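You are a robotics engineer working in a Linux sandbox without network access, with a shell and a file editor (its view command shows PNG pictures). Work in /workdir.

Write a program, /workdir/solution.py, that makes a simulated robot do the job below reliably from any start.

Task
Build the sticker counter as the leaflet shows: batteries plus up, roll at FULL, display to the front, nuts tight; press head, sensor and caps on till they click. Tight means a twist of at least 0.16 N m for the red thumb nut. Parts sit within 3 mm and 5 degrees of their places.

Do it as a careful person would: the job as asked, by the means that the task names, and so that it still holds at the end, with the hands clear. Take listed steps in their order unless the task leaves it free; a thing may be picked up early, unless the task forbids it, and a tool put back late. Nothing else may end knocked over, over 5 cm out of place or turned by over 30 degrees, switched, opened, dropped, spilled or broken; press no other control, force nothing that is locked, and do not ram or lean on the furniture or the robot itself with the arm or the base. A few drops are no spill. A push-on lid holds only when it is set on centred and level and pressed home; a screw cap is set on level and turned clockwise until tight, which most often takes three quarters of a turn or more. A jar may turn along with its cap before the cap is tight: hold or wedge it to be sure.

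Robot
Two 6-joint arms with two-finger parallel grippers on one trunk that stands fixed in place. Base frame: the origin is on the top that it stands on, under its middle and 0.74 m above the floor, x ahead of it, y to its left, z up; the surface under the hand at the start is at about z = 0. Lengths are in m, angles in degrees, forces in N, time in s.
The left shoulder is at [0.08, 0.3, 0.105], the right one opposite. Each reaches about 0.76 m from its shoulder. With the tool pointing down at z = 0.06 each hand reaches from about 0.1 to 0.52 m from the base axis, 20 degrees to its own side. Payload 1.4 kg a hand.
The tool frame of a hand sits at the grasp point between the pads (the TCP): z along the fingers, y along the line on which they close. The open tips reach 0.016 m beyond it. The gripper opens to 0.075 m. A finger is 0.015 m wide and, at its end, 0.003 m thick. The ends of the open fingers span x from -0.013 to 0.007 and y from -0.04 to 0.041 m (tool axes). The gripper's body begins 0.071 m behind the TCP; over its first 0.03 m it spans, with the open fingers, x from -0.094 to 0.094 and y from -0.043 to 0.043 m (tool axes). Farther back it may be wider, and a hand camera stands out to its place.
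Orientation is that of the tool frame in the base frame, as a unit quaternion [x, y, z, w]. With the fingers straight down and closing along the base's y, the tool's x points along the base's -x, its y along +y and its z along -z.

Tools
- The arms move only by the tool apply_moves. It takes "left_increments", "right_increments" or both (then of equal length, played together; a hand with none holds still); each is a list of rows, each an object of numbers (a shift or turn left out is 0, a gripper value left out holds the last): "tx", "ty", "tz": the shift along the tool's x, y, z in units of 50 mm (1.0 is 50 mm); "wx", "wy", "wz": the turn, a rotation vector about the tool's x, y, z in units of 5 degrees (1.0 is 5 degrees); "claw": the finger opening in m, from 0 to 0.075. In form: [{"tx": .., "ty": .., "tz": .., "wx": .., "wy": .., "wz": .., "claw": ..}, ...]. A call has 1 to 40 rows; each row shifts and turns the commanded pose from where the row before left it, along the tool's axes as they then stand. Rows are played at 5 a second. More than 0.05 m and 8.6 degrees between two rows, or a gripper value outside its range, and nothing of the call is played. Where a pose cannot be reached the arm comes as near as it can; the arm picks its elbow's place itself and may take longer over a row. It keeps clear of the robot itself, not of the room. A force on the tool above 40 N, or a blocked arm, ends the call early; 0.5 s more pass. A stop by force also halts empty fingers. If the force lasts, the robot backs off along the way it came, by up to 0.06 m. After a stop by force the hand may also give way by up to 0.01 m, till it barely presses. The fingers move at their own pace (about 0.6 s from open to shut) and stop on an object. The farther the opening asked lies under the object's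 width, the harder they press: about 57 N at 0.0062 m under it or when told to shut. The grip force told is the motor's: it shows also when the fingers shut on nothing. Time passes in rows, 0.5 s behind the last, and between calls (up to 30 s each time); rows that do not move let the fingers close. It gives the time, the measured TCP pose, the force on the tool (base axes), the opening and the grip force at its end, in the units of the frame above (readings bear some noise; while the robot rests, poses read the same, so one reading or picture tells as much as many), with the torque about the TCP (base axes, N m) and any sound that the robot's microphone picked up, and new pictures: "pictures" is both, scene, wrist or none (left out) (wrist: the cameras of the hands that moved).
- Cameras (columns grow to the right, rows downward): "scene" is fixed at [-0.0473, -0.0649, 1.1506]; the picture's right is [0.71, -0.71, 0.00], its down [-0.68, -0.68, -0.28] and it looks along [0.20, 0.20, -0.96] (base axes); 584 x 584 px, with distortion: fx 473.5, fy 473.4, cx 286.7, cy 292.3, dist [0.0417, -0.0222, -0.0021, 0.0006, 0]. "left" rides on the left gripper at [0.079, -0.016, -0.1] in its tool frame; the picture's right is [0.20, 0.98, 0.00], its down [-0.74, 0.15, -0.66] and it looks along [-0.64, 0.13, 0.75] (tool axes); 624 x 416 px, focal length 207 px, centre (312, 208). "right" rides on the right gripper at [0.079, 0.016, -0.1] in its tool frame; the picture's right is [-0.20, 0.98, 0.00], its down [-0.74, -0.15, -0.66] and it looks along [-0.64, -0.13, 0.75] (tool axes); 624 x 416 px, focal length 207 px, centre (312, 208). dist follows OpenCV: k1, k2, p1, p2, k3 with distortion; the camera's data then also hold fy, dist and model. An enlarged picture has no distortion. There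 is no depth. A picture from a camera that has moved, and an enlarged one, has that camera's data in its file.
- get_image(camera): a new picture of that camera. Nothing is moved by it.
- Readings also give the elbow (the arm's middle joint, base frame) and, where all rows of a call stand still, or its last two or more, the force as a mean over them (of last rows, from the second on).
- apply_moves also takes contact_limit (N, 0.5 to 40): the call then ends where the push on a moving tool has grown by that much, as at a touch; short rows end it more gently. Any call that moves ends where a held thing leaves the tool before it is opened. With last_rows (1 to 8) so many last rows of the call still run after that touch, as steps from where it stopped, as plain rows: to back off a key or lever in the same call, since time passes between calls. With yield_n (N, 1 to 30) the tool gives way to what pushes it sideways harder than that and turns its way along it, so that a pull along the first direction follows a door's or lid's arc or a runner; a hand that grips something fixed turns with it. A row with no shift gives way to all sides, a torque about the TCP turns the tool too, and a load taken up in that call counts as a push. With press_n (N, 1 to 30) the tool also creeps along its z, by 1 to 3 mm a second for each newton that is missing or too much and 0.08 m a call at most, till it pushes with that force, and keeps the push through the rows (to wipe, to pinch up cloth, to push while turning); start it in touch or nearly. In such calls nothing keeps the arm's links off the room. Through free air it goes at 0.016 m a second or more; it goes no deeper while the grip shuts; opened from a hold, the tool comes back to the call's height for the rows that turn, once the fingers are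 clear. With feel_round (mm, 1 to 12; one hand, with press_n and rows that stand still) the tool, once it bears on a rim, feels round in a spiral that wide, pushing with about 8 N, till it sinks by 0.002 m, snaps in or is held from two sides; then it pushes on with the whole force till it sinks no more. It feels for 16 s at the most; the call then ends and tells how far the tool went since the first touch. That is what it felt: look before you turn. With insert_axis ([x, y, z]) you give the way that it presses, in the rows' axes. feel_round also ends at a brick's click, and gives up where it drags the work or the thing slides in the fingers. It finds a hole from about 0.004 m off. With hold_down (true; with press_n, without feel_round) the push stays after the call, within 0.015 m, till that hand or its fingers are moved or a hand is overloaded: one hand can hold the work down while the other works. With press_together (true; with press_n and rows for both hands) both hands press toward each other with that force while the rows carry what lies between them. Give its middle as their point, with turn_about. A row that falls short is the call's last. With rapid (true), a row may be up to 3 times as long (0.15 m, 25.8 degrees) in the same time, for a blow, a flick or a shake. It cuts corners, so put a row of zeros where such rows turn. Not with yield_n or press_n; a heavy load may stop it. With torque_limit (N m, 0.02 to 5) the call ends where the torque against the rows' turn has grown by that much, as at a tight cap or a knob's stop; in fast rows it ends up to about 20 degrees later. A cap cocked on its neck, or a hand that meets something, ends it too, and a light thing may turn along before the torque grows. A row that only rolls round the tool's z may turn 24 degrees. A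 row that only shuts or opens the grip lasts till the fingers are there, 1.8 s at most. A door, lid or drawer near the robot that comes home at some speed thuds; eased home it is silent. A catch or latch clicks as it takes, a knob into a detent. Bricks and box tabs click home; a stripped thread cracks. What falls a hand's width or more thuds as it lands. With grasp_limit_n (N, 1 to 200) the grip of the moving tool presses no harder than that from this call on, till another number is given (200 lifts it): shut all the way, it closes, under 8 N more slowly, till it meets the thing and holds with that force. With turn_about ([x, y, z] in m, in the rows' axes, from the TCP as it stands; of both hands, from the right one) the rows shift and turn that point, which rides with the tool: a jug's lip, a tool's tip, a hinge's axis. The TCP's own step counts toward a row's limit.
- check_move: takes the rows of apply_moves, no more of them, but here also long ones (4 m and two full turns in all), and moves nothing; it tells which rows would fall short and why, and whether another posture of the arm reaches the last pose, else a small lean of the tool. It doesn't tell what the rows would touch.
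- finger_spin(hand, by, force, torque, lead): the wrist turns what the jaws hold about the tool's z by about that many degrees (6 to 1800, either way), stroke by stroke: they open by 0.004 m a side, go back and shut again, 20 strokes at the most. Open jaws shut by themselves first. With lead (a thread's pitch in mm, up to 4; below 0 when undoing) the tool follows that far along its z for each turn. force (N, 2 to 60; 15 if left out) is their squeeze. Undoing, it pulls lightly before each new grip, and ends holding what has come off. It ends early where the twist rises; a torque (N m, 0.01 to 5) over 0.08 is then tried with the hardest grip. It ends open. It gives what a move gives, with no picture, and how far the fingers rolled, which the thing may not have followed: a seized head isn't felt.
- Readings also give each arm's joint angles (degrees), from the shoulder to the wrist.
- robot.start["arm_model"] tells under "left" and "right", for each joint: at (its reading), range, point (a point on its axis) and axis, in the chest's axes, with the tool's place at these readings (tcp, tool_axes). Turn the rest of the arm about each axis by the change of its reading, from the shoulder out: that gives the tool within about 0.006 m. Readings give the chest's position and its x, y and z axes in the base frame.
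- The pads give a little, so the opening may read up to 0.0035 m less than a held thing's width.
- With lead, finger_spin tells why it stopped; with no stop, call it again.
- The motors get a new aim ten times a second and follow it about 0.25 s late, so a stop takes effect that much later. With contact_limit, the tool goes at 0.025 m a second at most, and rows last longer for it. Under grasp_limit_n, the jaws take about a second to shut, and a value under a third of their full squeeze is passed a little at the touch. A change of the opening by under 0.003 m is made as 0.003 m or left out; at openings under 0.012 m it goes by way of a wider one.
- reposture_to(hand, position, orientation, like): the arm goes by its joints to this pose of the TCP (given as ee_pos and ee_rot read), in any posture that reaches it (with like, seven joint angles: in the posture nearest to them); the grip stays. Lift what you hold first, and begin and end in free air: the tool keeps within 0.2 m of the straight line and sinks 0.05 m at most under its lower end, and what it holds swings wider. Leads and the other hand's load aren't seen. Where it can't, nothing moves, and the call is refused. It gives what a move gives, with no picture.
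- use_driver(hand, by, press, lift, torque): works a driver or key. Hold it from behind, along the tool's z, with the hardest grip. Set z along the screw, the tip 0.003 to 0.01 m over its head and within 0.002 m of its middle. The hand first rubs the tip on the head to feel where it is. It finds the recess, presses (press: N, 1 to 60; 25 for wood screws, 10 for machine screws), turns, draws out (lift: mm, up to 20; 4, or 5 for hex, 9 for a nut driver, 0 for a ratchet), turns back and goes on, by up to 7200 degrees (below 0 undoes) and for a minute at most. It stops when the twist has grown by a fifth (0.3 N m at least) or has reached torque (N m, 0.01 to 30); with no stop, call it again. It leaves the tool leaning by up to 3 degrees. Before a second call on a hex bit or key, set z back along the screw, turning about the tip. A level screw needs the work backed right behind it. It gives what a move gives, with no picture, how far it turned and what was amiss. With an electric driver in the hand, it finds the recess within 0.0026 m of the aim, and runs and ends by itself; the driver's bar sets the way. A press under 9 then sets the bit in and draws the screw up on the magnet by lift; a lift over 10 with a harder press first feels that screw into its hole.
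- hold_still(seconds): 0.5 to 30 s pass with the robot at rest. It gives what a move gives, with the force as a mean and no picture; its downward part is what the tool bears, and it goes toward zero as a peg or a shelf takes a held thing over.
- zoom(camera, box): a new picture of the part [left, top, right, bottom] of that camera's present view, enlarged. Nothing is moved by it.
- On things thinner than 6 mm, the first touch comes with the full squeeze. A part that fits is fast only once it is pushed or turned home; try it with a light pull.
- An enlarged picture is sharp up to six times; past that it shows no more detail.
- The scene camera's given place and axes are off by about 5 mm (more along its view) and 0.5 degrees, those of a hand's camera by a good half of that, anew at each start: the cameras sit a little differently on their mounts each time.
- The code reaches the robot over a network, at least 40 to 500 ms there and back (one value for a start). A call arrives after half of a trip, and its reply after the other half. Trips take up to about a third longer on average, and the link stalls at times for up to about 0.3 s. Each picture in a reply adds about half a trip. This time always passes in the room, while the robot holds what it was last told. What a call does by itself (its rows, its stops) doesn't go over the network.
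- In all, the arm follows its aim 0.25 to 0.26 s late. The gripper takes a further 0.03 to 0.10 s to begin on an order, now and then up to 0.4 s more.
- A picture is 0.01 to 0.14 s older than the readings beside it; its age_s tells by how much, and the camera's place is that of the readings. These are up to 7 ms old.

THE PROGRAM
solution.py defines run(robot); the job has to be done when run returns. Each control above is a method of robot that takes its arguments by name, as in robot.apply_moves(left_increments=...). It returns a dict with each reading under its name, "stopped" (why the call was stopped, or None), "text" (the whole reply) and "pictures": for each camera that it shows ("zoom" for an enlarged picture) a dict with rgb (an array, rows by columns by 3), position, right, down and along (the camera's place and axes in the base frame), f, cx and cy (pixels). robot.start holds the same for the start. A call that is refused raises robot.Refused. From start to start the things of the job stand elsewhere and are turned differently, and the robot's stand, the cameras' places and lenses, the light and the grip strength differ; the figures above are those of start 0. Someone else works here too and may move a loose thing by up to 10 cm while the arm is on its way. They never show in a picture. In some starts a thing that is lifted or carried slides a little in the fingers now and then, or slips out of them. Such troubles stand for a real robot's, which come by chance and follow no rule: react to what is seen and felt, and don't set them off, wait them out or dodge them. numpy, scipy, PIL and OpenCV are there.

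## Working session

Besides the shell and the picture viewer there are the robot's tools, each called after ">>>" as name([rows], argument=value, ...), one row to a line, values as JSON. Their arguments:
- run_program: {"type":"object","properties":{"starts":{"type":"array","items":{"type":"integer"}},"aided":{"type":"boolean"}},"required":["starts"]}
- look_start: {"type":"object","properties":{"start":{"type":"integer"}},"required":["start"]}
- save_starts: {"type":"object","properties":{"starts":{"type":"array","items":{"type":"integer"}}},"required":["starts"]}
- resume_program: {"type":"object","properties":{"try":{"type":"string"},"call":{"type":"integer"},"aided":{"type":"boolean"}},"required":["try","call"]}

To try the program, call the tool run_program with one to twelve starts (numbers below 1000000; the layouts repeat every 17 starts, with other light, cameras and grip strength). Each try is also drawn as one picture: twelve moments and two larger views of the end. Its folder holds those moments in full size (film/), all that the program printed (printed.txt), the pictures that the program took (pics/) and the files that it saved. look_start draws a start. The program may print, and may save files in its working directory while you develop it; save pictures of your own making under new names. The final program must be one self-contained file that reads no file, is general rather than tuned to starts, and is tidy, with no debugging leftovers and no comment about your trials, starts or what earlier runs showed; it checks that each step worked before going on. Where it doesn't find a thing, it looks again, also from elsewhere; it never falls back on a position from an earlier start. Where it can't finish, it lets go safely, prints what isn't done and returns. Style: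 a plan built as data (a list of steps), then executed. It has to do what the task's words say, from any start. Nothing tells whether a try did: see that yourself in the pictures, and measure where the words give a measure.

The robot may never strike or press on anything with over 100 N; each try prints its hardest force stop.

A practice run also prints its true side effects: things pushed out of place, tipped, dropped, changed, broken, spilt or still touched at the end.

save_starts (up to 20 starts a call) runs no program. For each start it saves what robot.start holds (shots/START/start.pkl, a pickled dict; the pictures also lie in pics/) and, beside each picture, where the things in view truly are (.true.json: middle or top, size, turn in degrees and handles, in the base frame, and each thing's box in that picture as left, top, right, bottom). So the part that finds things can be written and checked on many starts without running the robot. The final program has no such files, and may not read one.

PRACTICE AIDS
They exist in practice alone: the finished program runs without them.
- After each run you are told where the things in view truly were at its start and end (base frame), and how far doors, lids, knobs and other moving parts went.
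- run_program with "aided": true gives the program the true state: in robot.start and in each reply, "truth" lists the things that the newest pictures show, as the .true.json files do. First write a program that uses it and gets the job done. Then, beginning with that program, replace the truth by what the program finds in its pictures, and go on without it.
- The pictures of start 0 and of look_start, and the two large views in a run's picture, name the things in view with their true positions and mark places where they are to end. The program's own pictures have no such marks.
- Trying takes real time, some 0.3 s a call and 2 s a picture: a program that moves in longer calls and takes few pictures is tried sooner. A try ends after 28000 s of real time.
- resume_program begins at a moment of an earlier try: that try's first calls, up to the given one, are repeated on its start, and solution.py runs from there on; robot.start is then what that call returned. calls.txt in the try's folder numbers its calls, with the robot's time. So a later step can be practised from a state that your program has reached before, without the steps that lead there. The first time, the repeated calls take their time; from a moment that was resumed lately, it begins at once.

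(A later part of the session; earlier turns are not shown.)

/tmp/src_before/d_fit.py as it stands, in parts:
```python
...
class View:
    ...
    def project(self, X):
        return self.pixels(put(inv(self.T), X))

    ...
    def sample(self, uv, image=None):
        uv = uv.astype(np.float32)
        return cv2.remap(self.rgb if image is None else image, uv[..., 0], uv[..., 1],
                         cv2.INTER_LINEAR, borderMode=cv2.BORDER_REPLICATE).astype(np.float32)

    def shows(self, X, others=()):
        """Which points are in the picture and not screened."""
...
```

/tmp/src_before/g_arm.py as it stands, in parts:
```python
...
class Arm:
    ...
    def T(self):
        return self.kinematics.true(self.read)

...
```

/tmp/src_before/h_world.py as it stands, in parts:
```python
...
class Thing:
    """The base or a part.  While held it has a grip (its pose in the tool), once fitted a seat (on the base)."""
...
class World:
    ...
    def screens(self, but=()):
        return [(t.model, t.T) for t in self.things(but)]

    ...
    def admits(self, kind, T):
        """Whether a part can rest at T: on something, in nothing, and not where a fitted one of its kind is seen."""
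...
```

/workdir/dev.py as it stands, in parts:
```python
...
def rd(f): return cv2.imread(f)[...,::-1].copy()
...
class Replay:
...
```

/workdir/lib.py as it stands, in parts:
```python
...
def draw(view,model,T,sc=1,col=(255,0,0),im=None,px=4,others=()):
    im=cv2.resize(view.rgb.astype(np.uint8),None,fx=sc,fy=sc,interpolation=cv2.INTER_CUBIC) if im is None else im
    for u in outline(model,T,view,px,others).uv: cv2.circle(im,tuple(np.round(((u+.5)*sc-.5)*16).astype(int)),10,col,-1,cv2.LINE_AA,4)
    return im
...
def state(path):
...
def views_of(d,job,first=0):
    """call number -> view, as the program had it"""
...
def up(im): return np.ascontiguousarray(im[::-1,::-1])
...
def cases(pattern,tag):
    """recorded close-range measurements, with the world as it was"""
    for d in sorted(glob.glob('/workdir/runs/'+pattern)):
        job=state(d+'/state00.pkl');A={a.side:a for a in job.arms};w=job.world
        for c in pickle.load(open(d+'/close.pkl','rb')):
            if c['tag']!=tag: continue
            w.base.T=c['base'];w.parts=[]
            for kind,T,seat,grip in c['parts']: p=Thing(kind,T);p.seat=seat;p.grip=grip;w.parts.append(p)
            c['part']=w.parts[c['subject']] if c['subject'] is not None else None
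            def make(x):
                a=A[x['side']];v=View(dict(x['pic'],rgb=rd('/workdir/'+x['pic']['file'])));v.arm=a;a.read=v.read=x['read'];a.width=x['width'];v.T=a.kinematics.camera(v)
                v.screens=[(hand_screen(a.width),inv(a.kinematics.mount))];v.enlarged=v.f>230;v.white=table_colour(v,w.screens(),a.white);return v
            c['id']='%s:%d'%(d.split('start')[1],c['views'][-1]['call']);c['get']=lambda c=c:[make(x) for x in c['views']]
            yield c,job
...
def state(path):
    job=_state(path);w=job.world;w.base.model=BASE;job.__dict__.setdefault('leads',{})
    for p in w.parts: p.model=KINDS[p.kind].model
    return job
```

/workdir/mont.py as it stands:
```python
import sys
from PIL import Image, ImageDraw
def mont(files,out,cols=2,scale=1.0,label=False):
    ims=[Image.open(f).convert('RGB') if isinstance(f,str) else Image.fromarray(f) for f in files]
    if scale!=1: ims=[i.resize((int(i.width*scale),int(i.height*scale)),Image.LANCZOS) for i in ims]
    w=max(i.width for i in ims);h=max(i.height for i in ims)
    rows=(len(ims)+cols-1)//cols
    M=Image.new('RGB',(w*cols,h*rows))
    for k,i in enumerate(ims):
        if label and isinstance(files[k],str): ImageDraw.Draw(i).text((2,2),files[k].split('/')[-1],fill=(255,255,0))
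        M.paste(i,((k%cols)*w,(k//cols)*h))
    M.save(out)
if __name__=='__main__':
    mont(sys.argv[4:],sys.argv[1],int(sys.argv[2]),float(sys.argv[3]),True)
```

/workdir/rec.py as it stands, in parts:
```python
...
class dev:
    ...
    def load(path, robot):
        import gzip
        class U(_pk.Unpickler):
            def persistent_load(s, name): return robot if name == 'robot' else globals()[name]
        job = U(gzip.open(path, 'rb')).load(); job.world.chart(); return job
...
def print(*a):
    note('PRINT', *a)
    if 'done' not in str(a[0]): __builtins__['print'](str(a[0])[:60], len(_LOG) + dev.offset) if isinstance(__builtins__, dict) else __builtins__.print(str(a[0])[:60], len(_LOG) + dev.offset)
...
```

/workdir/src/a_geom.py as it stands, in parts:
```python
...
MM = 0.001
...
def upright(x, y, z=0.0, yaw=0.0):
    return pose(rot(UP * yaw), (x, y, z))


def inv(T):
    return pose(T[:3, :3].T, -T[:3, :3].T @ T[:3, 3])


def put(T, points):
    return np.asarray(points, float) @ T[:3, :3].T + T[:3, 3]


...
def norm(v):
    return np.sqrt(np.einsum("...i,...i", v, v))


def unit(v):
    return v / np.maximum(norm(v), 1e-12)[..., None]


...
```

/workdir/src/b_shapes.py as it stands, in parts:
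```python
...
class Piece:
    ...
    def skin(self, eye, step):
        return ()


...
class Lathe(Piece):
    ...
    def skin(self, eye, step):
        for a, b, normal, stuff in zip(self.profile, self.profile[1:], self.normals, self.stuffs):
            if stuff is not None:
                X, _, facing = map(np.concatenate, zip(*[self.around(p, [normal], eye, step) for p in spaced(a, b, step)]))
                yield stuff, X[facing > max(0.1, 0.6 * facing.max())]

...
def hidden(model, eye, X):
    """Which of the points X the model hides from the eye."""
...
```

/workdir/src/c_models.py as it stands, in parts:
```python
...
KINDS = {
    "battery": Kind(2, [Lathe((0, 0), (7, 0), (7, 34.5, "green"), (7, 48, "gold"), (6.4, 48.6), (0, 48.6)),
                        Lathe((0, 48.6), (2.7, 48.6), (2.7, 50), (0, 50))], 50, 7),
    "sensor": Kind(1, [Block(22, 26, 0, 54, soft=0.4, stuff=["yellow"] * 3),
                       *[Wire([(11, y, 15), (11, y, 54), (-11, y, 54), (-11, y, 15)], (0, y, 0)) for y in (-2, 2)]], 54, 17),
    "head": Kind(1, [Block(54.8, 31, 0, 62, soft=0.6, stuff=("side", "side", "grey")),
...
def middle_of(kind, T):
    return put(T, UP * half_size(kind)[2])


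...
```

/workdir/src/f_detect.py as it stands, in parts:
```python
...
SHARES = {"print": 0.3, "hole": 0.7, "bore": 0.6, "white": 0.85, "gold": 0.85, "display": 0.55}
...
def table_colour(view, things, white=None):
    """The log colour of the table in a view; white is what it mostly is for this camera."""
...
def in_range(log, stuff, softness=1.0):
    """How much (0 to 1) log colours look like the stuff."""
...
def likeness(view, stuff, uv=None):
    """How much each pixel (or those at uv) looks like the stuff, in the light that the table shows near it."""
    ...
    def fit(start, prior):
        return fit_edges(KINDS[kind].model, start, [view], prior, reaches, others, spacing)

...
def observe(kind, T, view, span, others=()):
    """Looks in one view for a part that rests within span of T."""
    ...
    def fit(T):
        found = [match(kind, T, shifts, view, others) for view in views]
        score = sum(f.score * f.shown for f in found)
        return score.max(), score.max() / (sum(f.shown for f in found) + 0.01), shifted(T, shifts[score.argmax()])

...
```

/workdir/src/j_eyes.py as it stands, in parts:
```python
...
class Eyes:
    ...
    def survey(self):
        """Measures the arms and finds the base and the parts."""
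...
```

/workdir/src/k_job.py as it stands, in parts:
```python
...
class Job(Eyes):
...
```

```bash
cd /workdir; cat > t3.py <<'E'
import sys,time
import lib
from lib import *
lib.note=lambda *a:0
d='runs/027_start67'
_app=lib.appraise
def app(kind,ways,views,others,span=0.008):
    g=_app(kind,ways,views,others,span);m=middle_of(kind,ways[0][0])
    if kind=='battery' and norm(m[:2]-[.294,-.232])<.04:
        print('appraise',m/MM,len(views),span,'%.2f %.2f'%g[:2],g.T[:3,3]/MM)
        vs=sorted((v for v in views if v.shows(m[None],others)[0]),key=lambda v:norm(m-v.T[:3,3])/v.f)[:5];ims=[]
        for v in vs:
            s=observe(kind,upright(.294,-.232),v,.008,others);print('   ',v.arm.side,'%.2f w %.2f sup %.2f'%(s.score,s.weight,s.fit.support))
            u=v.project(np.array([.294,-.232,.025]));r=int(.06*v.f/norm(v.T[:3,3]-m));ims.append(up(cv2.resize(cv2.getRectSubPix(draw(v,KINDS[kind].model,s.fit.T,px=8),(2*r,2*r),(float(u[0]),float(u[1]))),(250,250))))
        IMS.extend(ims)
    return g
IMS=[]
lib.appraise=app
r=Replay(d,46);job=Job(r)
try: job.survey()
except Replay.End as e: print('END')
print(job.world.admits('battery',upright(.294,-.232)),job.mistaken,[(p.kind,p.T[:2,3]/MM) for p in job.world.parts if norm(p.T[:2,3]-[.294,-.232])<.08])
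IMS+=[0*IMS[0]]*(-len(IMS)%5)
cv2.imwrite('v/a.png',np.vstack([np.hstack(IMS[k:k+5]) for k in range(0,len(IMS),5)])[...,::-1])
E
python3 t3.py
```

```text
appraise [ 297.5 -235.    25. ] 16 0.008 0.31 0.73 [ 295.09 -232.87    0.  ]
    right 0.00 w 0.00 sup 0.83
    right 0.06 w 0.62 sup 0.50
    right 0.07 w 0.60 sup 0.60
    right 0.50 w 0.54 sup 0.77
    right 0.71 w 0.53 sup 0.73
appraise [ 290.  -232.5   25. ] 16 0.008 0.31 0.72 [ 295.09 -232.87    0.  ]
    right 0.00 w 0.00 sup 0.83
    right 0.06 w 0.62 sup 0.50
    right 0.07 w 0.60 sup 0.60
    right 0.50 w 0.54 sup 0.77
    right 0.71 w 0.53 sup 0.73
appraise [ 297.5 -235.    25. ] 18 0.008 0.31 0.73 [ 295.09 -232.87    0.  ]
    right 0.00 w 0.00 sup 0.83
    right 0.06 w 0.62 sup 0.50
    right 0.07 w 0.60 sup 0.60
    right 0.50 w 0.54 sup 0.77
    right 0.71 w 0.53 sup 0.73
appraise [ 297.5 -235.    25. ] 1 0.03 0.18 0.56 [ 295.56 -231.5     0.  ]
    right 0.18 w 4.10 sup 0.55
appraise [ 295.  -237.5   25. ] 20 0.008 0.15 0.56 [ 295.54 -231.62    0.  ]
    right 0.18 w 4.10 sup 0.55
    right 0.09 w 0.89 sup 0.68
    right 0.00 w 0.00 sup 0.83
    right 0.06 w 0.62 sup 0.50
    right 0.07 w 0.60 sup 0.60
appraise [ 297.5 -235.    25. ] 20 0.008 0.14 0.55 [ 295.54 -231.64    0.  ]
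    right 0.18 w 4.10 sup 0.55
    right 0.09 w 0.89 sup 0.68
    right 0.00 w 0.00 sup 0.83
    right 0.06 w 0.62 sup 0.50
    right 0.07 w 0.60 sup 0.60
END
True [] [('head', array([ 230.9 , -210.61])), ('cap', array([ 315.07, -193.8 ]))]
```

View /workdir/v/a.png

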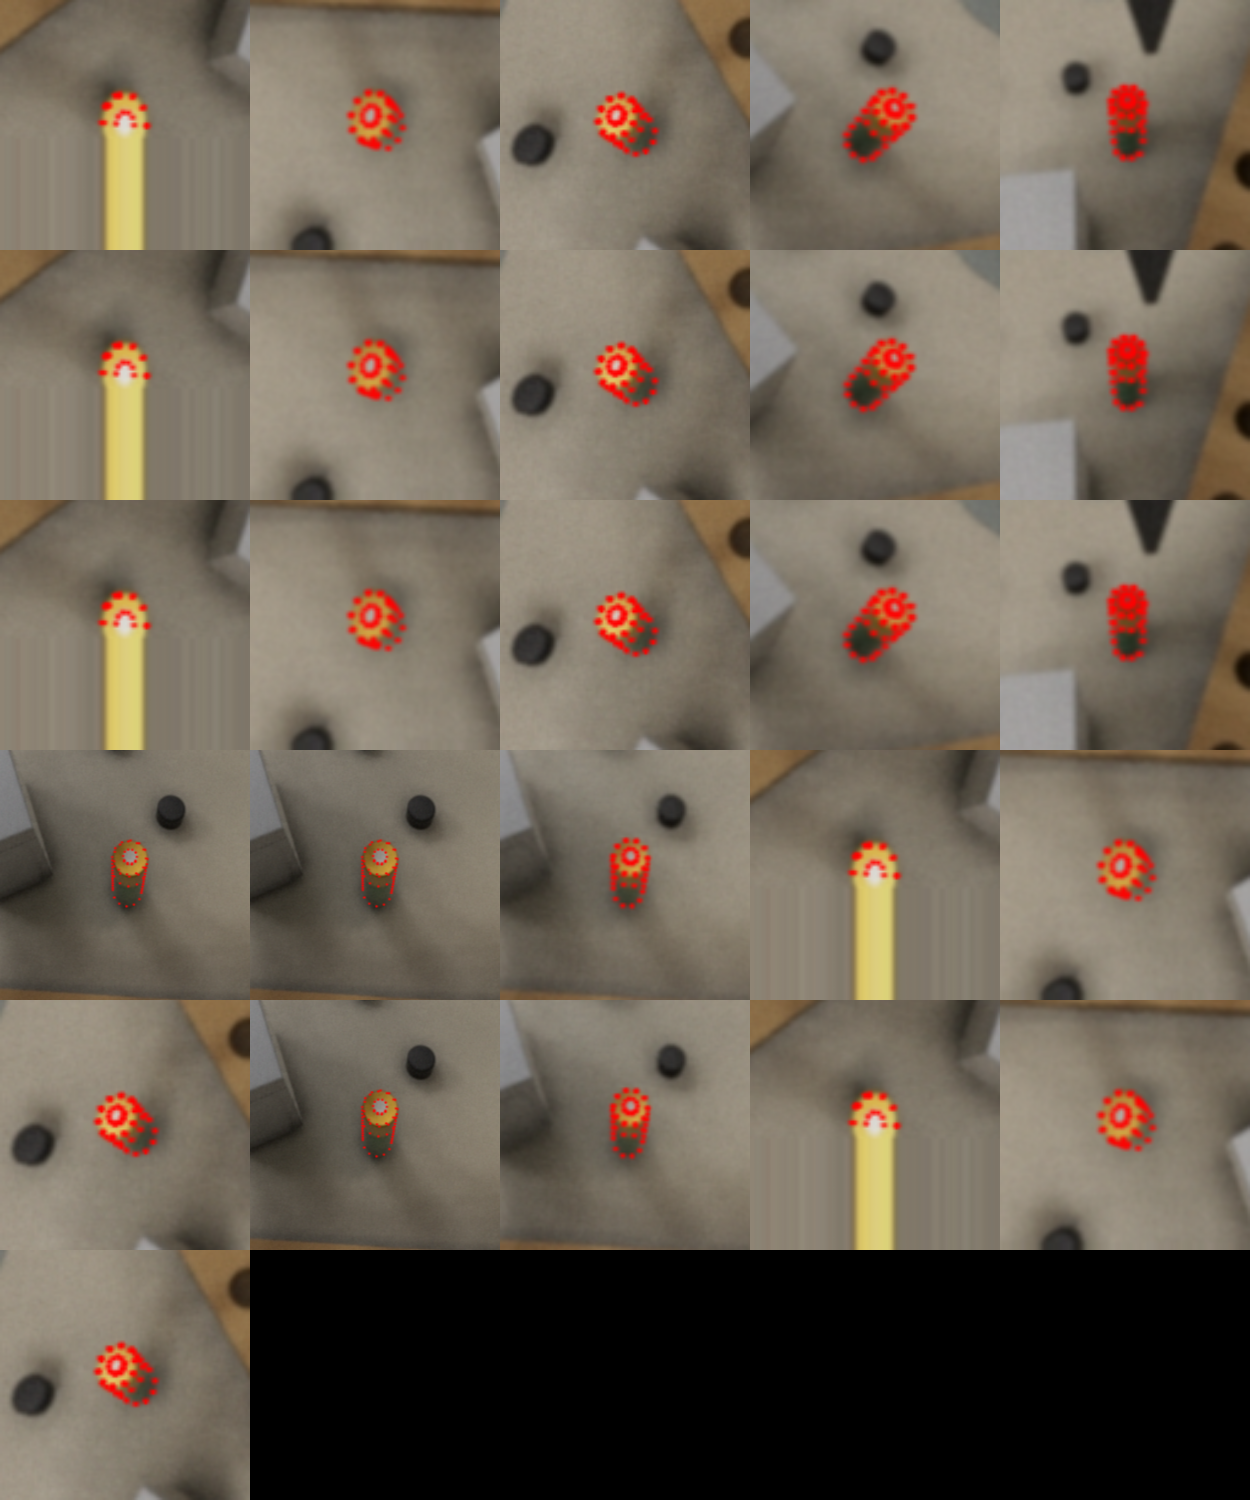

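```bash
cd /workdir; cat > t4.py <<'E'
# tones of every stuff of every part in all survey views
import sys,time,pickle
import lib
from lib import *
lib.note=lambda *a:0
out=[]
for d in sys.argv[2:]:
    job=state(d+'/state00.pkl');w=job.world
    V,log=views_of(d,job)
    parts=list(w.parts)
    if d.endswith('027_start67'): parts.append(Thing('battery',upright(.2945,-.2325)));w.parts=parts
    for n,v in V.items():
        if n>job.calls or n<7: continue
        v.white=table_colour(v,w.screens(),v.arm.white)
        for p in parts:
            m=middle_of(p.kind,p.T);others=w.screens([p]);dist=norm(m-v.T[:3,3])
            if dist>.33 or not v.shows(m[None],others)[0]: continue
            s=observe(p.kind,p.T,v,.004,others);T=s.fit.T
            if s.fit.support<.5 or s.weight<.3: continue
            eye=put(inv(T),v.T[:3,3]);likeness(v,'table',np.zeros((1,1,2)))
            P={}
            for piece in p.model:
                for stuff,X in piece.skin(eye,1.8*MM): P.setdefault(stuff,[]).append(X)
            for stuff,X in P.items():
                X=np.concatenate(X)
                if len(X)<3: continue
                X=X[~hidden(p.model,eye,X)&v.shows(put(T,X),others)]
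                if len(X)<3: continue
                uv=v.project(put(T,X))[None];L=v.sample(uv,v.memo['log'])[0]/4000
                out.append((d[5:],n,p.kind,stuff,v.enlarged,float(unit(v.T[:3,3]-m)[2]),s.score,float(min(1,in_range(L,stuff).mean()/SHARES.get(stuff,.95))),np.median(np.c_[L[:,0]-L[:,1],L[:,2]-L[:,1],L[:,1]],0),L))
pickle.dump(out,open(sys.argv[1],'wb'))
E
ls -d runs/*/state00.pkl | sed 's/.state00.pkl//' | awk -F_ '{print $1}' | sort | uniq -c | tail -8
A=$(ls -d runs/025_start*); B=$(ls -d runs/027_start* runs/024_start* | while read d; do [ -f $d/state00.pkl -a -f $d/rec.pkl ] && echo $d; done)
time (python3 t4.py /tmp/ta.pkl $A 2>&1 | tail -3 & python3 t4.py /tmp/tb.pkl $B 2>&1 | tail -3; wait)
python3 - <<'E'
import pickle,numpy as np,collections
np.set_printoptions(precision=2,suppress=True,linewidth=200)
D=pickle.load(open('/tmp/ta.pkl','rb'))+pickle.load(open('/tmp/tb.pkl','rb'))
G=collections.defaultdict(list)
for r in D: G[r[2],r[3]].append(r)
for k,R in G.items():
    l=np.array([r[7] for r in R]);t=np.array([r[8] for r in R])
    print(k,len(R),'like',np.percentile(l,[1,5,25]),'rg',np.percentile(t[:,0],[1,99]),'bg',np.percentile(t[:,1],[1,99]),'g',np.percentile(t[:,2],[1,99]))
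for r in G['battery','green']:
    if r[7]<.3: print(r[0],r[1],r[4],'steep %.2f like %.2f'%(r[5],r[7]),r[8])
E
```

```text
      3 runs/012
     10 runs/017
      4 runs/019
     12 runs/021
     12 runs/022
     12 runs/024
     12 runs/025
      8 runs/027
('flange', 'clear') 173 like [0.81 0.89 0.94] rg [-0.09 -0.07] bg [0.07 0.1 ] g [-0.27 -0.13]
('flange', 'blue') 173 like [0.75 0.83 0.93] rg [-0.51 -0.25] bg [0.4 0.6] g [-0.79 -0.43]
('flange', 'hole') 173 like [1. 1. 1.] rg [-0.93 -0.07] bg [0.19 0.88] g [-2.52 -0.95]
('bush', 'hole') 150 like [0.81 1.   1.  ] rg [0.08 0.41] bg [-1.63 -0.14] g [-1.73 -0.71]
('bush', 'gold') 150 like [0.4  0.79 1.  ] rg [-0.01  0.24] bg [-1.03 -0.48] g [-0.66  0.46]
('platter', 'orange') 207 like [0.55 0.82 0.96] rg [0.43 0.61] bg [-0.76 -0.26] g [-0.63 -0.37]
('platter', 'hole') 206 like [1. 1. 1.] rg [0.53 1.29] bg [-1.43 -0.37] g [-2.68 -1.33]
('roll', 'hole') 77 like [1. 1. 1.] rg [0.1  0.37] bg [-0.45 -0.06] g [-2.07 -1.04]
('roll', 'cream') 77 like [0.9  0.9  0.92] rg [-0.01  0.01] bg [-0.13 -0.08] g [0.   0.21]
('roll', 'print') 75 like [0.74 1.   1.  ] rg [-0.19 -0.03] bg [-0.14  0.01] g [-0.52 -0.11]
('nut', 'hole') 132 like [1. 1. 1.] rg [0.28 0.52] bg [-1.65 -1.1 ] g [-1.98 -1.04]
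('nut', 'gold') 132 like [0.65 0.74 0.94] rg [0.24 0.47] bg [-1.01 -0.54] g [-0.72 -0.37]
('nut', 'red') 132 like [0.63 0.66 0.72] rg [0.68 0.96] bg [-0.08 -0.01] g [-1.09 -0.86]
('core', 'hole') 86 like [1. 1. 1.] rg [0.21 0.44] bg [-0.53 -0.21] g [-2.19 -1.13]
('core', 'brown') 86 like [0.85 0.88 0.94] rg [0.2  0.26] bg [-0.36 -0.23] g [-0.98 -0.38]
('head', 'side') 79 like [1. 1. 1.] rg [-0.06  0.01] bg [-0.01  0.12] g [-0.46  0.13]
('head', 'grey') 97 like [0.59 0.71 0.98] rg [-0.06 -0.03] bg [0.07 0.13] g [-0.04  0.33]
('battery', 'green') 163 like [0.01 0.49 0.87] rg [-0.67 -0.07] bg [-0.37 -0.11] g [-1.06 -0.34]
('battery', 'gold') 163 like [0.91 1.   1.  ] rg [0.12 0.3 ] bg [-1.04 -0.36] g [-0.7 -0.2]
('cap', 'black') 221 like [0.65 0.76 0.86] rg [-0.03  0.03] bg [-0.01  0.08] g [-1.38 -0.86]
('sensor', 'yellow') 88 like [0.87 0.9  0.94] rg [0.11 0.17] bg [-1.17 -0.59] g [-0.53  0.2 ]
('roller', 'bore') 249 like [0.75 1.   1.  ] rg [-0.05  0.03] bg [-0.04  0.09] g [-1.49 -0.05]
('roller', 'white') 249 like [1. 1. 1.] rg [-0.04 -0.02] bg [0.04 0.08] g [0.13 0.41]
('roller', 'shade') 242 like [0.85 0.9  1.  ] rg [-0.04  0.02] bg [-0.04  0.08] g [-0.48  0.16]
('head', 'display') 40 like [0.99 1.   1.  ] rg [-0.12 -0.04] bg [-0.18 -0.07] g [-0.78 -0.19]
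025_start50 26 False steep 0.99 like 0.03 [-0.09 -0.12 -0.26]
025_start50 30 False steep 0.96 like 0.02 [-0.06 -0.11 -0.62]
027_start67 26 False steep 0.99 like 0.01 [-0.08 -0.13 -0.22]
027_start67 30 False steep 0.97 like 0.01 [-0.06 -0.1  -0.5 ]
027_start67 40 False steep 0.92 like 0.26 [-0.09 -0.16 -0.71]
027_start67 45 False steep 0.96 like 0.01 [-0.07 -0.13 -0.45]
027_start67 46 True steep 0.96 like 0.05 [-0.08 -0.13 -0.46]
real	2m53.461s
user	4m6.152s
sys	0m7.839s
```

```bash
cd /workdir; g(){ awk -v a=$2 -v b=$3 '{n=substr($1,2,length($1)-2)+0} n>=a&&n<=b' runs/$1/notes.txt | grep -v "route . short -\|settled\|over \|stopped at\|in hand\| base sup\|direct\|display\|gripped\|ends \|hover" | sed 's/  */ /g; s/\[ /[/g' | cut -c1-120; echo; }; g 027_start63 447 514;  g 027_start64 351 467; g 027_start70 322 492
```

```text
[447] heard thud
[447] PRINT cap 2: DROPPED
[447] SETBACK DROPPED [array([342.8, -146.4, 95.2])]
[447] state 35 cpu 525 mem 428
[449] look at [341.8 -146.8 20. ] right
[452] look at [341.8 -146.8 20. ] right
[455] look at [341.8 -146.8 20. ] right
[458] found cap [436.5 -156.7 6. ] [0. 0. 1.] 0.77
[458] found cap [647.9 -266.1 7.5] [-1. -0.2 -0. ] 0.53
[458] look at [436.5 -156.7 6. ] right
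[461] inspect cap [436.5 -156.7 6. ] 0.38 -> 0.97 sup 0.68 [-2.9 -1.2 1.5] [-1. 0. 0.]
[461] look at [433.6 -157.9 7.5] right
[464] inspect cap [436.5 -156.7 6. ] 0.38 -> 0.97 sup 0.68 [-2.3 -0.4 1.5] [-1. 0. 0.]
[464] hollow 35 36 sight -0.0
[464] hollow 24 24 sight 0.7
[464] look at [647.9 -266.1 7.5] right
[467] inspect cap [647.9 -266.1 7.5] 0.27 -> 0.00 sup 0.00 [0. 0. 0.] [-1. -0.2 -0. ]
[467] found cap [55.9 -29.1 6. ] [-0. 0. 1.] 0.35
[467] look at [55.9 -29.1 6. ] right
[470] inspect cap [55.9 -29.1 6. ] 0.18 -> 0.00 sup 0.00 [5.3 16. 1.5] [-0.8 -0.6 0. ]
[470] found cap [37.7 -43.3 6. ] [0. 0. 1.] 0.33
[470] look at [37.7 -43.3 6. ] right
[473] inspect cap [37.7 -43.3 6. ] 0.17 -> 0.06 sup 0.11 [-11.1 11.5 1.5] [-0.3 -1. -0. ]
[507] found cap [307.8 778.2 6. ] [-0. 0. 1.] 0.56
[507] look at [307.8 778.2 6. ] left
[511] inspect cap [307.8 778.2 6. ] 0.28 -> 0.24 sup 0.28 [-11. -5.5 1.5] [-1. 0. -0.]
[511] found cap [421. 774.8 6. ] [-0. -0. 1.] 0.56
[511] look at [421. 774.8 6. ] left
[514] inspect cap [421. 774.8 6. ] 0.28 -> 0.26 sup 0.27 [8.9 5.4 -0. ] [-0. 0. 1.]
[514] found cap [346.4 661.8 6. ] [0. 0. 1.] 0.58
[514] look at [346.4 661.8 6. ] left
[514] Traceback (most recent call last):
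[514] PRINT CRASH ^^^^^^^^^^^^^^^^^^^^^^^^^^^^^^

[351] PRINT head: DROPPED
[351] SETBACK DROPPED [array([307.9, -75. , 69.5])]
[351] state 34 cpu 305 mem 304
[353] look at [305.6 -77. 20. ] right
[356] look at [305.6 -77. 20. ] right
[359] look at [305.6 -77. 20. ] right
[362] found head [68.9 406.5 31. ] [0. -0. 1.] 0.74
[362] look at [68.9 406.5 31. ] left
[366] inspect head [68.9 406.5 31. ] 0.37 -> 0.18 sup 0.17 [-16.2 -19.6 0. ] [-0. 0. -1.]
[366] found head [68.7 443.9 31. ] [-0. 0. 1.] 0.55
[366] look at [68.7 443.9 31. ] left
[369] inspect head [68.7 443.9 31. ] 0.28 -> 0.14 sup 0.13 [-6.5 -14.7 -0. ] [-0. -0. -1.]
[369] found head [258.8 735.6 31. ] [-0. 0. -1.] 0.55
[369] look at [258.8 735.6 31. ] left
[372] inspect head [258.8 735.6 31. ] 0.27 -> 0.36 sup 0.30 [-0.9 -6.7 0. ] [-0. 0. -1.]
[405] found head [388.3 -111.2 15.5] [0.4 -0.9 0. ] 0.60
[405] look at [388.3 -111.2 15.5] right
[408] inspect head [388.3 -111.2 15.5] 0.30 -> 0.85 sup 0.76 [3.7 3.1 -0. ] [0.9 0.4 0. ]
[408] look at [392. -108.1 15.5] right
[411] inspect head [388.3 -111.2 15.5] 0.30 -> 0.86 sup 0.76 [4.1 3. -0. ] [0.9 0.4 0. ]
[411] hollow 157 144 sight -0.1
[411] hollow 64 108 sight -0.7
[411] chosen 12.2 right f1 -156 117 right f1 -60 117 [205.5 -76.8 15.5] [-0.5 0.9 0. ]
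[421] down at 1.7 askew 0
[423] look at [189. -51. 15.5] right
[426] inspect head [189. -51. 15.5] 1.00 -> 0.81 sup 0.63 [0.2 0.1 -0. ] [-0.5 0.9 -0. ]
[426] look at [189.2 -50.8 15.5] right
[429] inspect head [189. -51. 15.5] 1.00 -> 0.80 sup 0.64 [0.2 -0.2 -0. ] [-0.5 0.9 -0. ]
[429] hollow 69 97 sight -0.2
[429] hollow 46 79 sight -0.5
[429] chosen 6.8 right f3 -60 65 right f3 -90 59 [200. 110. 0.] [0. 0. 1.]
[440] down at 2.8 askew 7
[442] look at [198.5 110.8 31. ] right
[445] inspect head [198.5 110.8 31. ] 1.00 -> 0.93 sup 0.68 [0.2 -2.2 -0. ] [-0. -0. 1.]
[445] look at [198.7 108.7 31. ] right
[448] inspect head [198.5 110.8 31. ] 1.00 -> 0.90 sup 0.68 [0.7 -2.4 -0. ] [0. 0. 1.]
[448] hollow 158 158 sight 1.0
[448] hollow 148 150 sight 0.6
[448] head [199.2 108.4] -0.439 evidence 3.4
[448] chosen 0.5 left f0 180 5 left f0 90 5 [396.9 123.6 20. ] [0. 0. 1.]
[467] Traceback (most recent call last):
[467] PRINT CRASH ^^^^^^^^^^^^^^^^^^^^^^^^^^^^^^

[322] PRINT cap 1: DROPPED
[322] SETBACK DROPPED [array([229.6, 21.3, 87.7])]
[322] state 34 cpu 374 mem 292
[324] look at [230.8 21.1 78.4] left
[327] placed sup 0.16 n 69 col 0.24 [-0.2 0. 6.4]
[327] look at [230.8 21.1 78.4] left
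[330] placed sup 0.22 n 69 col 0.19 [0. 0.6 3.3]
[330] look at [229.6 21.3 20. ] right
[334] look at [229.6 21.3 20. ] left
[338] look at [229.6 21.3 20. ] right
[342] found cap [244.4 -62.2 6. ] [0. 0. 1.] 0.92
[342] look at [244.4 -62.2 6. ] right
[345] inspect cap [244.4 -62.2 6. ] 0.46 -> 0.57 sup 0.43 [0. 3.2 1.5] [-0.7 -0.7 -0. ]
[379] found cap [548.1 805.6 7.5] [-0.6 -0.8 -0. ] 0.41
[379] look at [548.1 805.6 7.5] None
[379] inspect cap [548.1 805.6 7.5] 0.21 -> 0.00 sup 0.00 [0. 0. 0.] [-0.6 -0.8 -0. ]
[379] look at [247.5 -62.5 20. ] right
[382] found cap [292. 95.2 27.5] [-1. 0. 0.] 0.48
[382] look at [292. 95.2 27.5] left
[386] inspect cap [292. 95.2 27.5] 0.24 -> 0.26 sup 0.33 [5.8 1.9 -1.5] [-0. -0. 1.]
[386] look at [290. 502.5 20. ] left
[389] found cap [283.3 469.5 43.5] [-0.2 1. 0. ] 0.36
[389] look at [283.3 469.5 43.5] left
[392] inspect cap [283.3 469.5 43.5] 0.18 -> 0.35 sup 0.35 [9.3 0.8 0. ] [0.5 -0.9 -0. ]
[392] found cap [249.6 785.4 7.5] [0.9 -0.3 -0. ] 0.49
[392] look at [249.6 785.4 7.5] left
[395] inspect cap [249.6 785.4 7.5] 0.24 -> 0.00 sup 0.00 [0. 0. 0.] [0.9 -0.3 -0. ]
[395] found cap [350.6 822.4 6. ] [0. 0. 1.] 0.72
[395] look at [350.6 822.4 6. ] left
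[398] inspect cap [350.6 822.4 6. ] 0.36 -> 0.52 sup 0.39 [-5.9 -4.6 0. ] [-0. 0. 1.]
[398] found cap [253.5 734.2 7.5] [1. 0.1 0. ] 0.59
[398] look at [253.5 734.2 7.5] left
[401] inspect cap [253.5 734.2 7.5] 0.29 -> 0.52 sup 0.50 [15.8 -2.4 0. ] [-1. -0.1 0. ]
[401] found cap [254.4 704.6 7.5] [0.9 -0.4 0. ] 0.36
[401] look at [254.4 704.6 7.5] left
[404] inspect cap [254.4 704.6 7.5] 0.18 -> 0.46 sup 0.45 [-13.3 7.5 0. ] [0.1 -1. -0. ]
[404] found cap [275.2 714.8 7.5] [0.1 -1. 0. ] 0.40
[404] look at [275.2 714.8 7.5] left
[407] inspect cap [275.2 714.8 7.5] 0.20 -> 0.37 sup 0.37 [-7.6 14.8 0. ] [0.1 -1. 0. ]
[407] look at [342.5 -107.5 20. ] right
[411] look at [265. 710. 20.] left
[415] look at [540. 312.5 20. ] left
[418] look at [262.5 765. 20. ] left
[421] chosen 1.9 right f0 -75 10 right f0 -120 10 [230.8 21.1 70. ] [0. 0. 1.]
[442] heard snap
[442] right {'press_n': 28} F [-0.4 -1.6 25.8]
[447] placed sup 0.59 n 170 col 0.64 [0.6 0.5 -0.9]
[447] ROLLER 1
[447] chosen 1.8 right f0 180 0 right f0 -165 0 [228.9 25. 34. ] [0. 0. 1.]
[456] heard thud
[456] PRINT roller 1: DROPPED
[456] SETBACK DROPPED [array([394.1, -99.2, 94. ])]
[456] state 35 cpu 570 mem 397
[458] look at [392.5 -100. 20. ] right
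[461] look at [392.5 -100. 20. ] right
[464] look at [392.5 -100. 20. ] right
[467] found roller [446.3 -151.1 9. ] [1. 0. 0.] 0.82
[467] look at [446.3 -151.1 9. ] right
[470] inspect roller [446.3 -151.1 9. ] 0.41 -> 0.93 sup 0.68 [-1.4 -2.4 0. ] [1. 0. 0.]
[470] look at [444.9 -153.5 9. ] right
[473] inspect roller [446.3 -151.1 9. ] 0.41 -> 0.93 sup 0.69 [-0.8 -0. -0. ] [1. 0. -0.]
[473] chosen 0.7 right f-1 -87 0 right f-1 -117 0 [104. -41.7 9. ] [0.9 -0.5 -0. ]
[484] down at 2.5 askew 0
[486] look at [119.3 -50.8 9. ] right
[489] inspect roller [119.3 -50.8 9. ] 1.00 -> 0.87 sup 0.71 [0.7 -0.1 -0. ] [0.9 -0.5 0. ]
[489] look at [120.1 -50.9 9. ] right
[492] inspect roller [119.3 -50.8 9. ] 1.00 -> 0.87 sup 0.65 [0.8 -0.4 -0. ] [-0.9 0.5 -0. ]
[492] chosen 17.8 right f0 -27 -55 right f0 0 -42 [260. -50. 0.] [0. 0. 1.]
[492] Traceback (most recent call last):
[492] PRINT CRASH ^^^^^^^^^^^^^^^^^^^^^^^^^^^^^^
```

```bash
cd /workdir; python3 - <<'E'
from lib import *
import json
ims=[]
for s,b in (('63',None),('64',None),('67',None),('70',None)):
    f=sorted(glob.glob('runs/027_start%s/film/*.png'%s))[-1];im=cv2.imread(f);ims.append(cv2.resize(im[100:480,60:540],None,fx=1.6,fy=1.6,interpolation=cv2.INTER_CUBIC))
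cv2.imwrite('v/a.png',np.vstack([np.hstack(ims[:2]),np.hstack(ims[2:])]))
E
```

```text
(no output)
```

View /workdir/v/a.png

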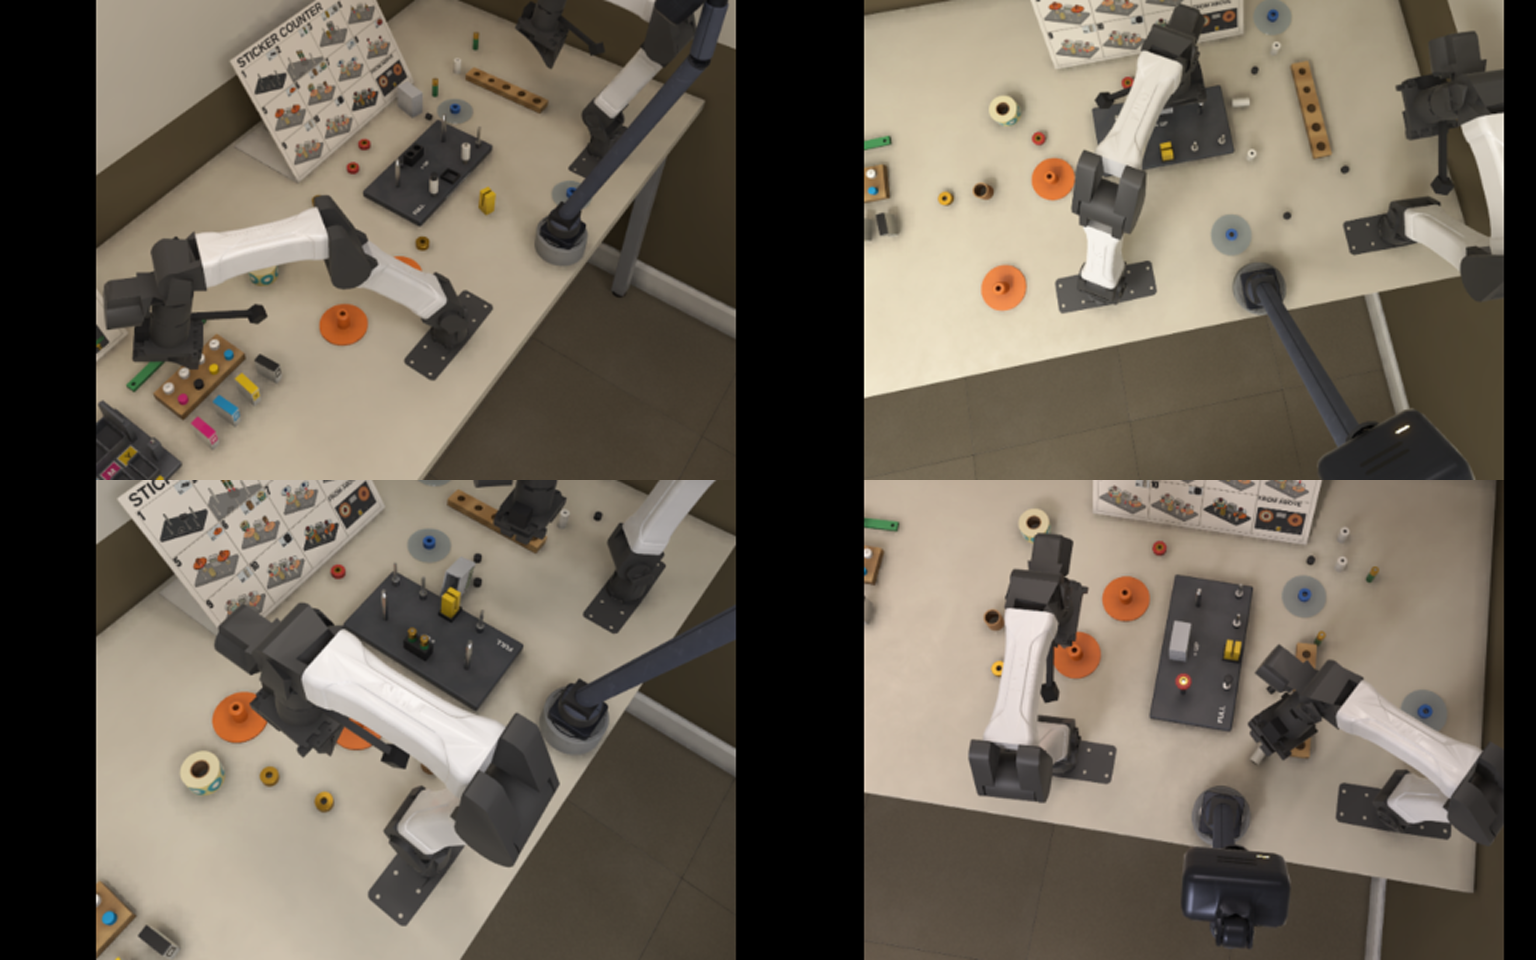

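```bash
cd /workdir; awk -v a=193 -v b=320 '{n=substr($1,2,length($1)-2)+0} n>=a&&n<=b' runs/027_start63/notes.txt | grep "SETBACK\|inspect\|placed\|chosen" | sed 's/  */ /g; s/\[ /[/g' | cut -c1-110 | head -14; python3 - <<'E'
from lib import *
ims=[]
def last(d,n):
    return cv2.imread(sorted(glob.glob('runs/027_start%s/s%04d_*.jpg'%(d,n)))[-1])
def pic(d,n):
    st,log=load('runs/027_start'+d,False);return up(rd(list(log[n-1][2]['pictures'].values())[0]['file']))[...,::-1]
ims=[last('70',345),last('67',371),pic('67',357),pic('67',360)]
st,log=load('runs/027_start63',False);z=[i+1 for i,l in enumerate(log) if l[0]=='zoom' and 193<i<210]
ims+=[pic('63',z[0]),pic('63',z[1])]
cv2.imwrite('v/a.png',np.vstack([np.hstack(ims[k:k+2]) for k in (0,2,4)]))
E
```

```text
[193] SETBACK DROPPED [array([276.4, 49.8, 86.3])]
[199] placed sup 0.13 n 65 col 0.28 [-0.3 -0.1 -0.9]
[202] placed sup 0.31 n 67 col 0.38 [-0.1 -0.2 -1.3]
[214] inspect cap [393.9 36.2 27.5] 0.23 -> 0.41 sup 0.46 [3.7 -8.8 -0. ] [-1. -0. -0.]
[218] inspect cap [265. -161.6 6. ] 0.41 -> 0.84 sup 0.57 [-3.3 12.4 1.5] [-1. -0.1 -0. ]
[222] inspect cap [265. -161.6 6. ] 0.41 -> 0.00 sup 0.00 [-3.3 12.4 1.5] [-1. -0.1 -0. ]
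[226] inspect cap [523.1 -318.5 6. ] 0.28 -> 0.97 sup 0.82 [-7.1 7.8 0. ] [-0. 0. 1.]
[229] inspect cap [523.1 -318.5 6. ] 0.28 -> 0.00 sup 0.00 [-7.1 7.8 0. ] [-0. 0. 1.]
[267] inspect cap [552.6 657.4 7.5] 0.21 -> 0.27 sup 0.26 [-9.5 4.1 -0. ] [-0.6 -0.8 0. ]
[270] inspect cap [417.8 785.6 6. ] 0.22 -> 0.37 sup 0.35 [3. -6. 1.5] [-1. 0.3 -0. ]
[270] inspect cap [549. 790.7 6. ] 0.20 -> 0.00 sup 0.00 [0. 0. 0.] [0. 0. 1.]
[273] inspect cap [250.2 608.8 6. ] 0.19 -> 0.00 sup 0.00 [0. 0. 0.] [0. 0. 1.]
[276] inspect cap [260.6 534.8 7.5] 0.19 -> 0.39 sup 0.39 [-4.8 16.8 0. ] [0.9 0.3 -0. ]
[279] inspect cap [261.8 16.6 26. ] 0.19 -> 0.34 sup 0.38 [-0.5 26.2 1.5] [-1. -0. 0.]Traceback (most recent call last):
  File "<stdin>", line 7, in <module>
  File "<stdin>", line 6, in pic
IndexError: list index out of range
```

View /workdir/v/a.png

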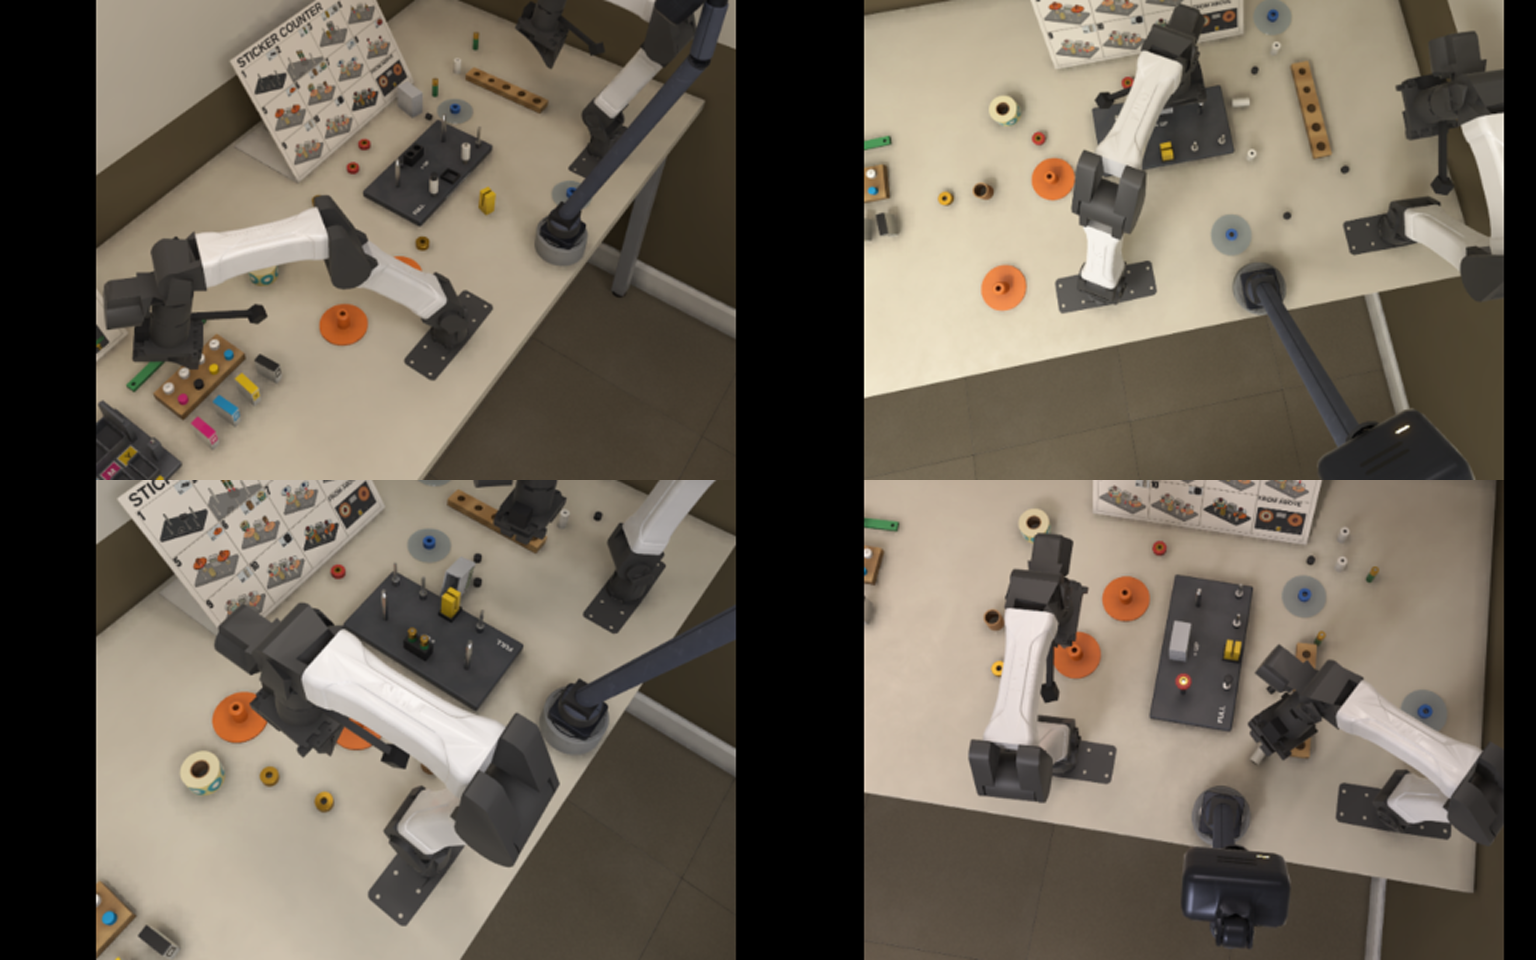

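```bash
cd /workdir; grep -a "state 3" runs/027_start63/notes.txt | head; grep -n "class Replay" -A28 dev.py; cat > t5.py <<'E'
import lib
from lib import *
d='runs/027_start63';job=state(d+'/state33.pkl');w=job.world
V,log=views_of(d,job,215);ims=[]
for n in (218,222,226,229):
    v=V[n];ims.append(up(v.rgb)[...,::-1])
d='runs/027_start70';ims.append(cv2.imread(sorted(glob.glob(d+'/s0345_*.jpg'))[-1]))
d='runs/027_start67';ims.append(cv2.imread(sorted(glob.glob(d+'/s0371_*.jpg'))[-1]))
cv2.imwrite('v/a.png',np.vstack([np.hstack(ims[k:k+2]) for k in (0,2,4)]))
E
python3 t5.py
```

```text
[61] state 31 cpu 82 mem 259
[130] state 32 cpu 136 mem 299
[193] state 33 cpu 169 mem 299
[350] state 34 cpu 463 mem 428
[447] state 35 cpu 525 mem 428
18:class Replay:
19-    class Refused(Exception): pass
20-    class End(BaseException): pass
21-    def __init__(s,d,stop=None): s.start,s.log=load(d,False);s.i=0;s.stop=stop or len(s.log)
22-    def __getattr__(s,name):
23-        def call(**kw):
24-            if s.i>=s.stop: raise s.End()
25-            n,k,r=s.log[s.i];s.i+=1
26-            if n!=name: raise s.End(f'call {s.i}: {n} recorded, {name} asked')
27-            if isinstance(r,str): raise s.Refused(r)
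28-            r=dict(r);r['pictures']={c:dict(p,rgb=rd(p['file'])) for c,p in r.get('pictures',{}).items()}
29-            return r
30-        return call
31-def truth(s):
32-    a={}
33-    for c in ['scene','left','right']:
34-        for x in json.load(open(f'/workdir/shots/{s%17}/pics/000_{c}.true.json'))['things']: a[(x['name'],tuple(x['centre']))]=x
35-    return list(a.values())
```

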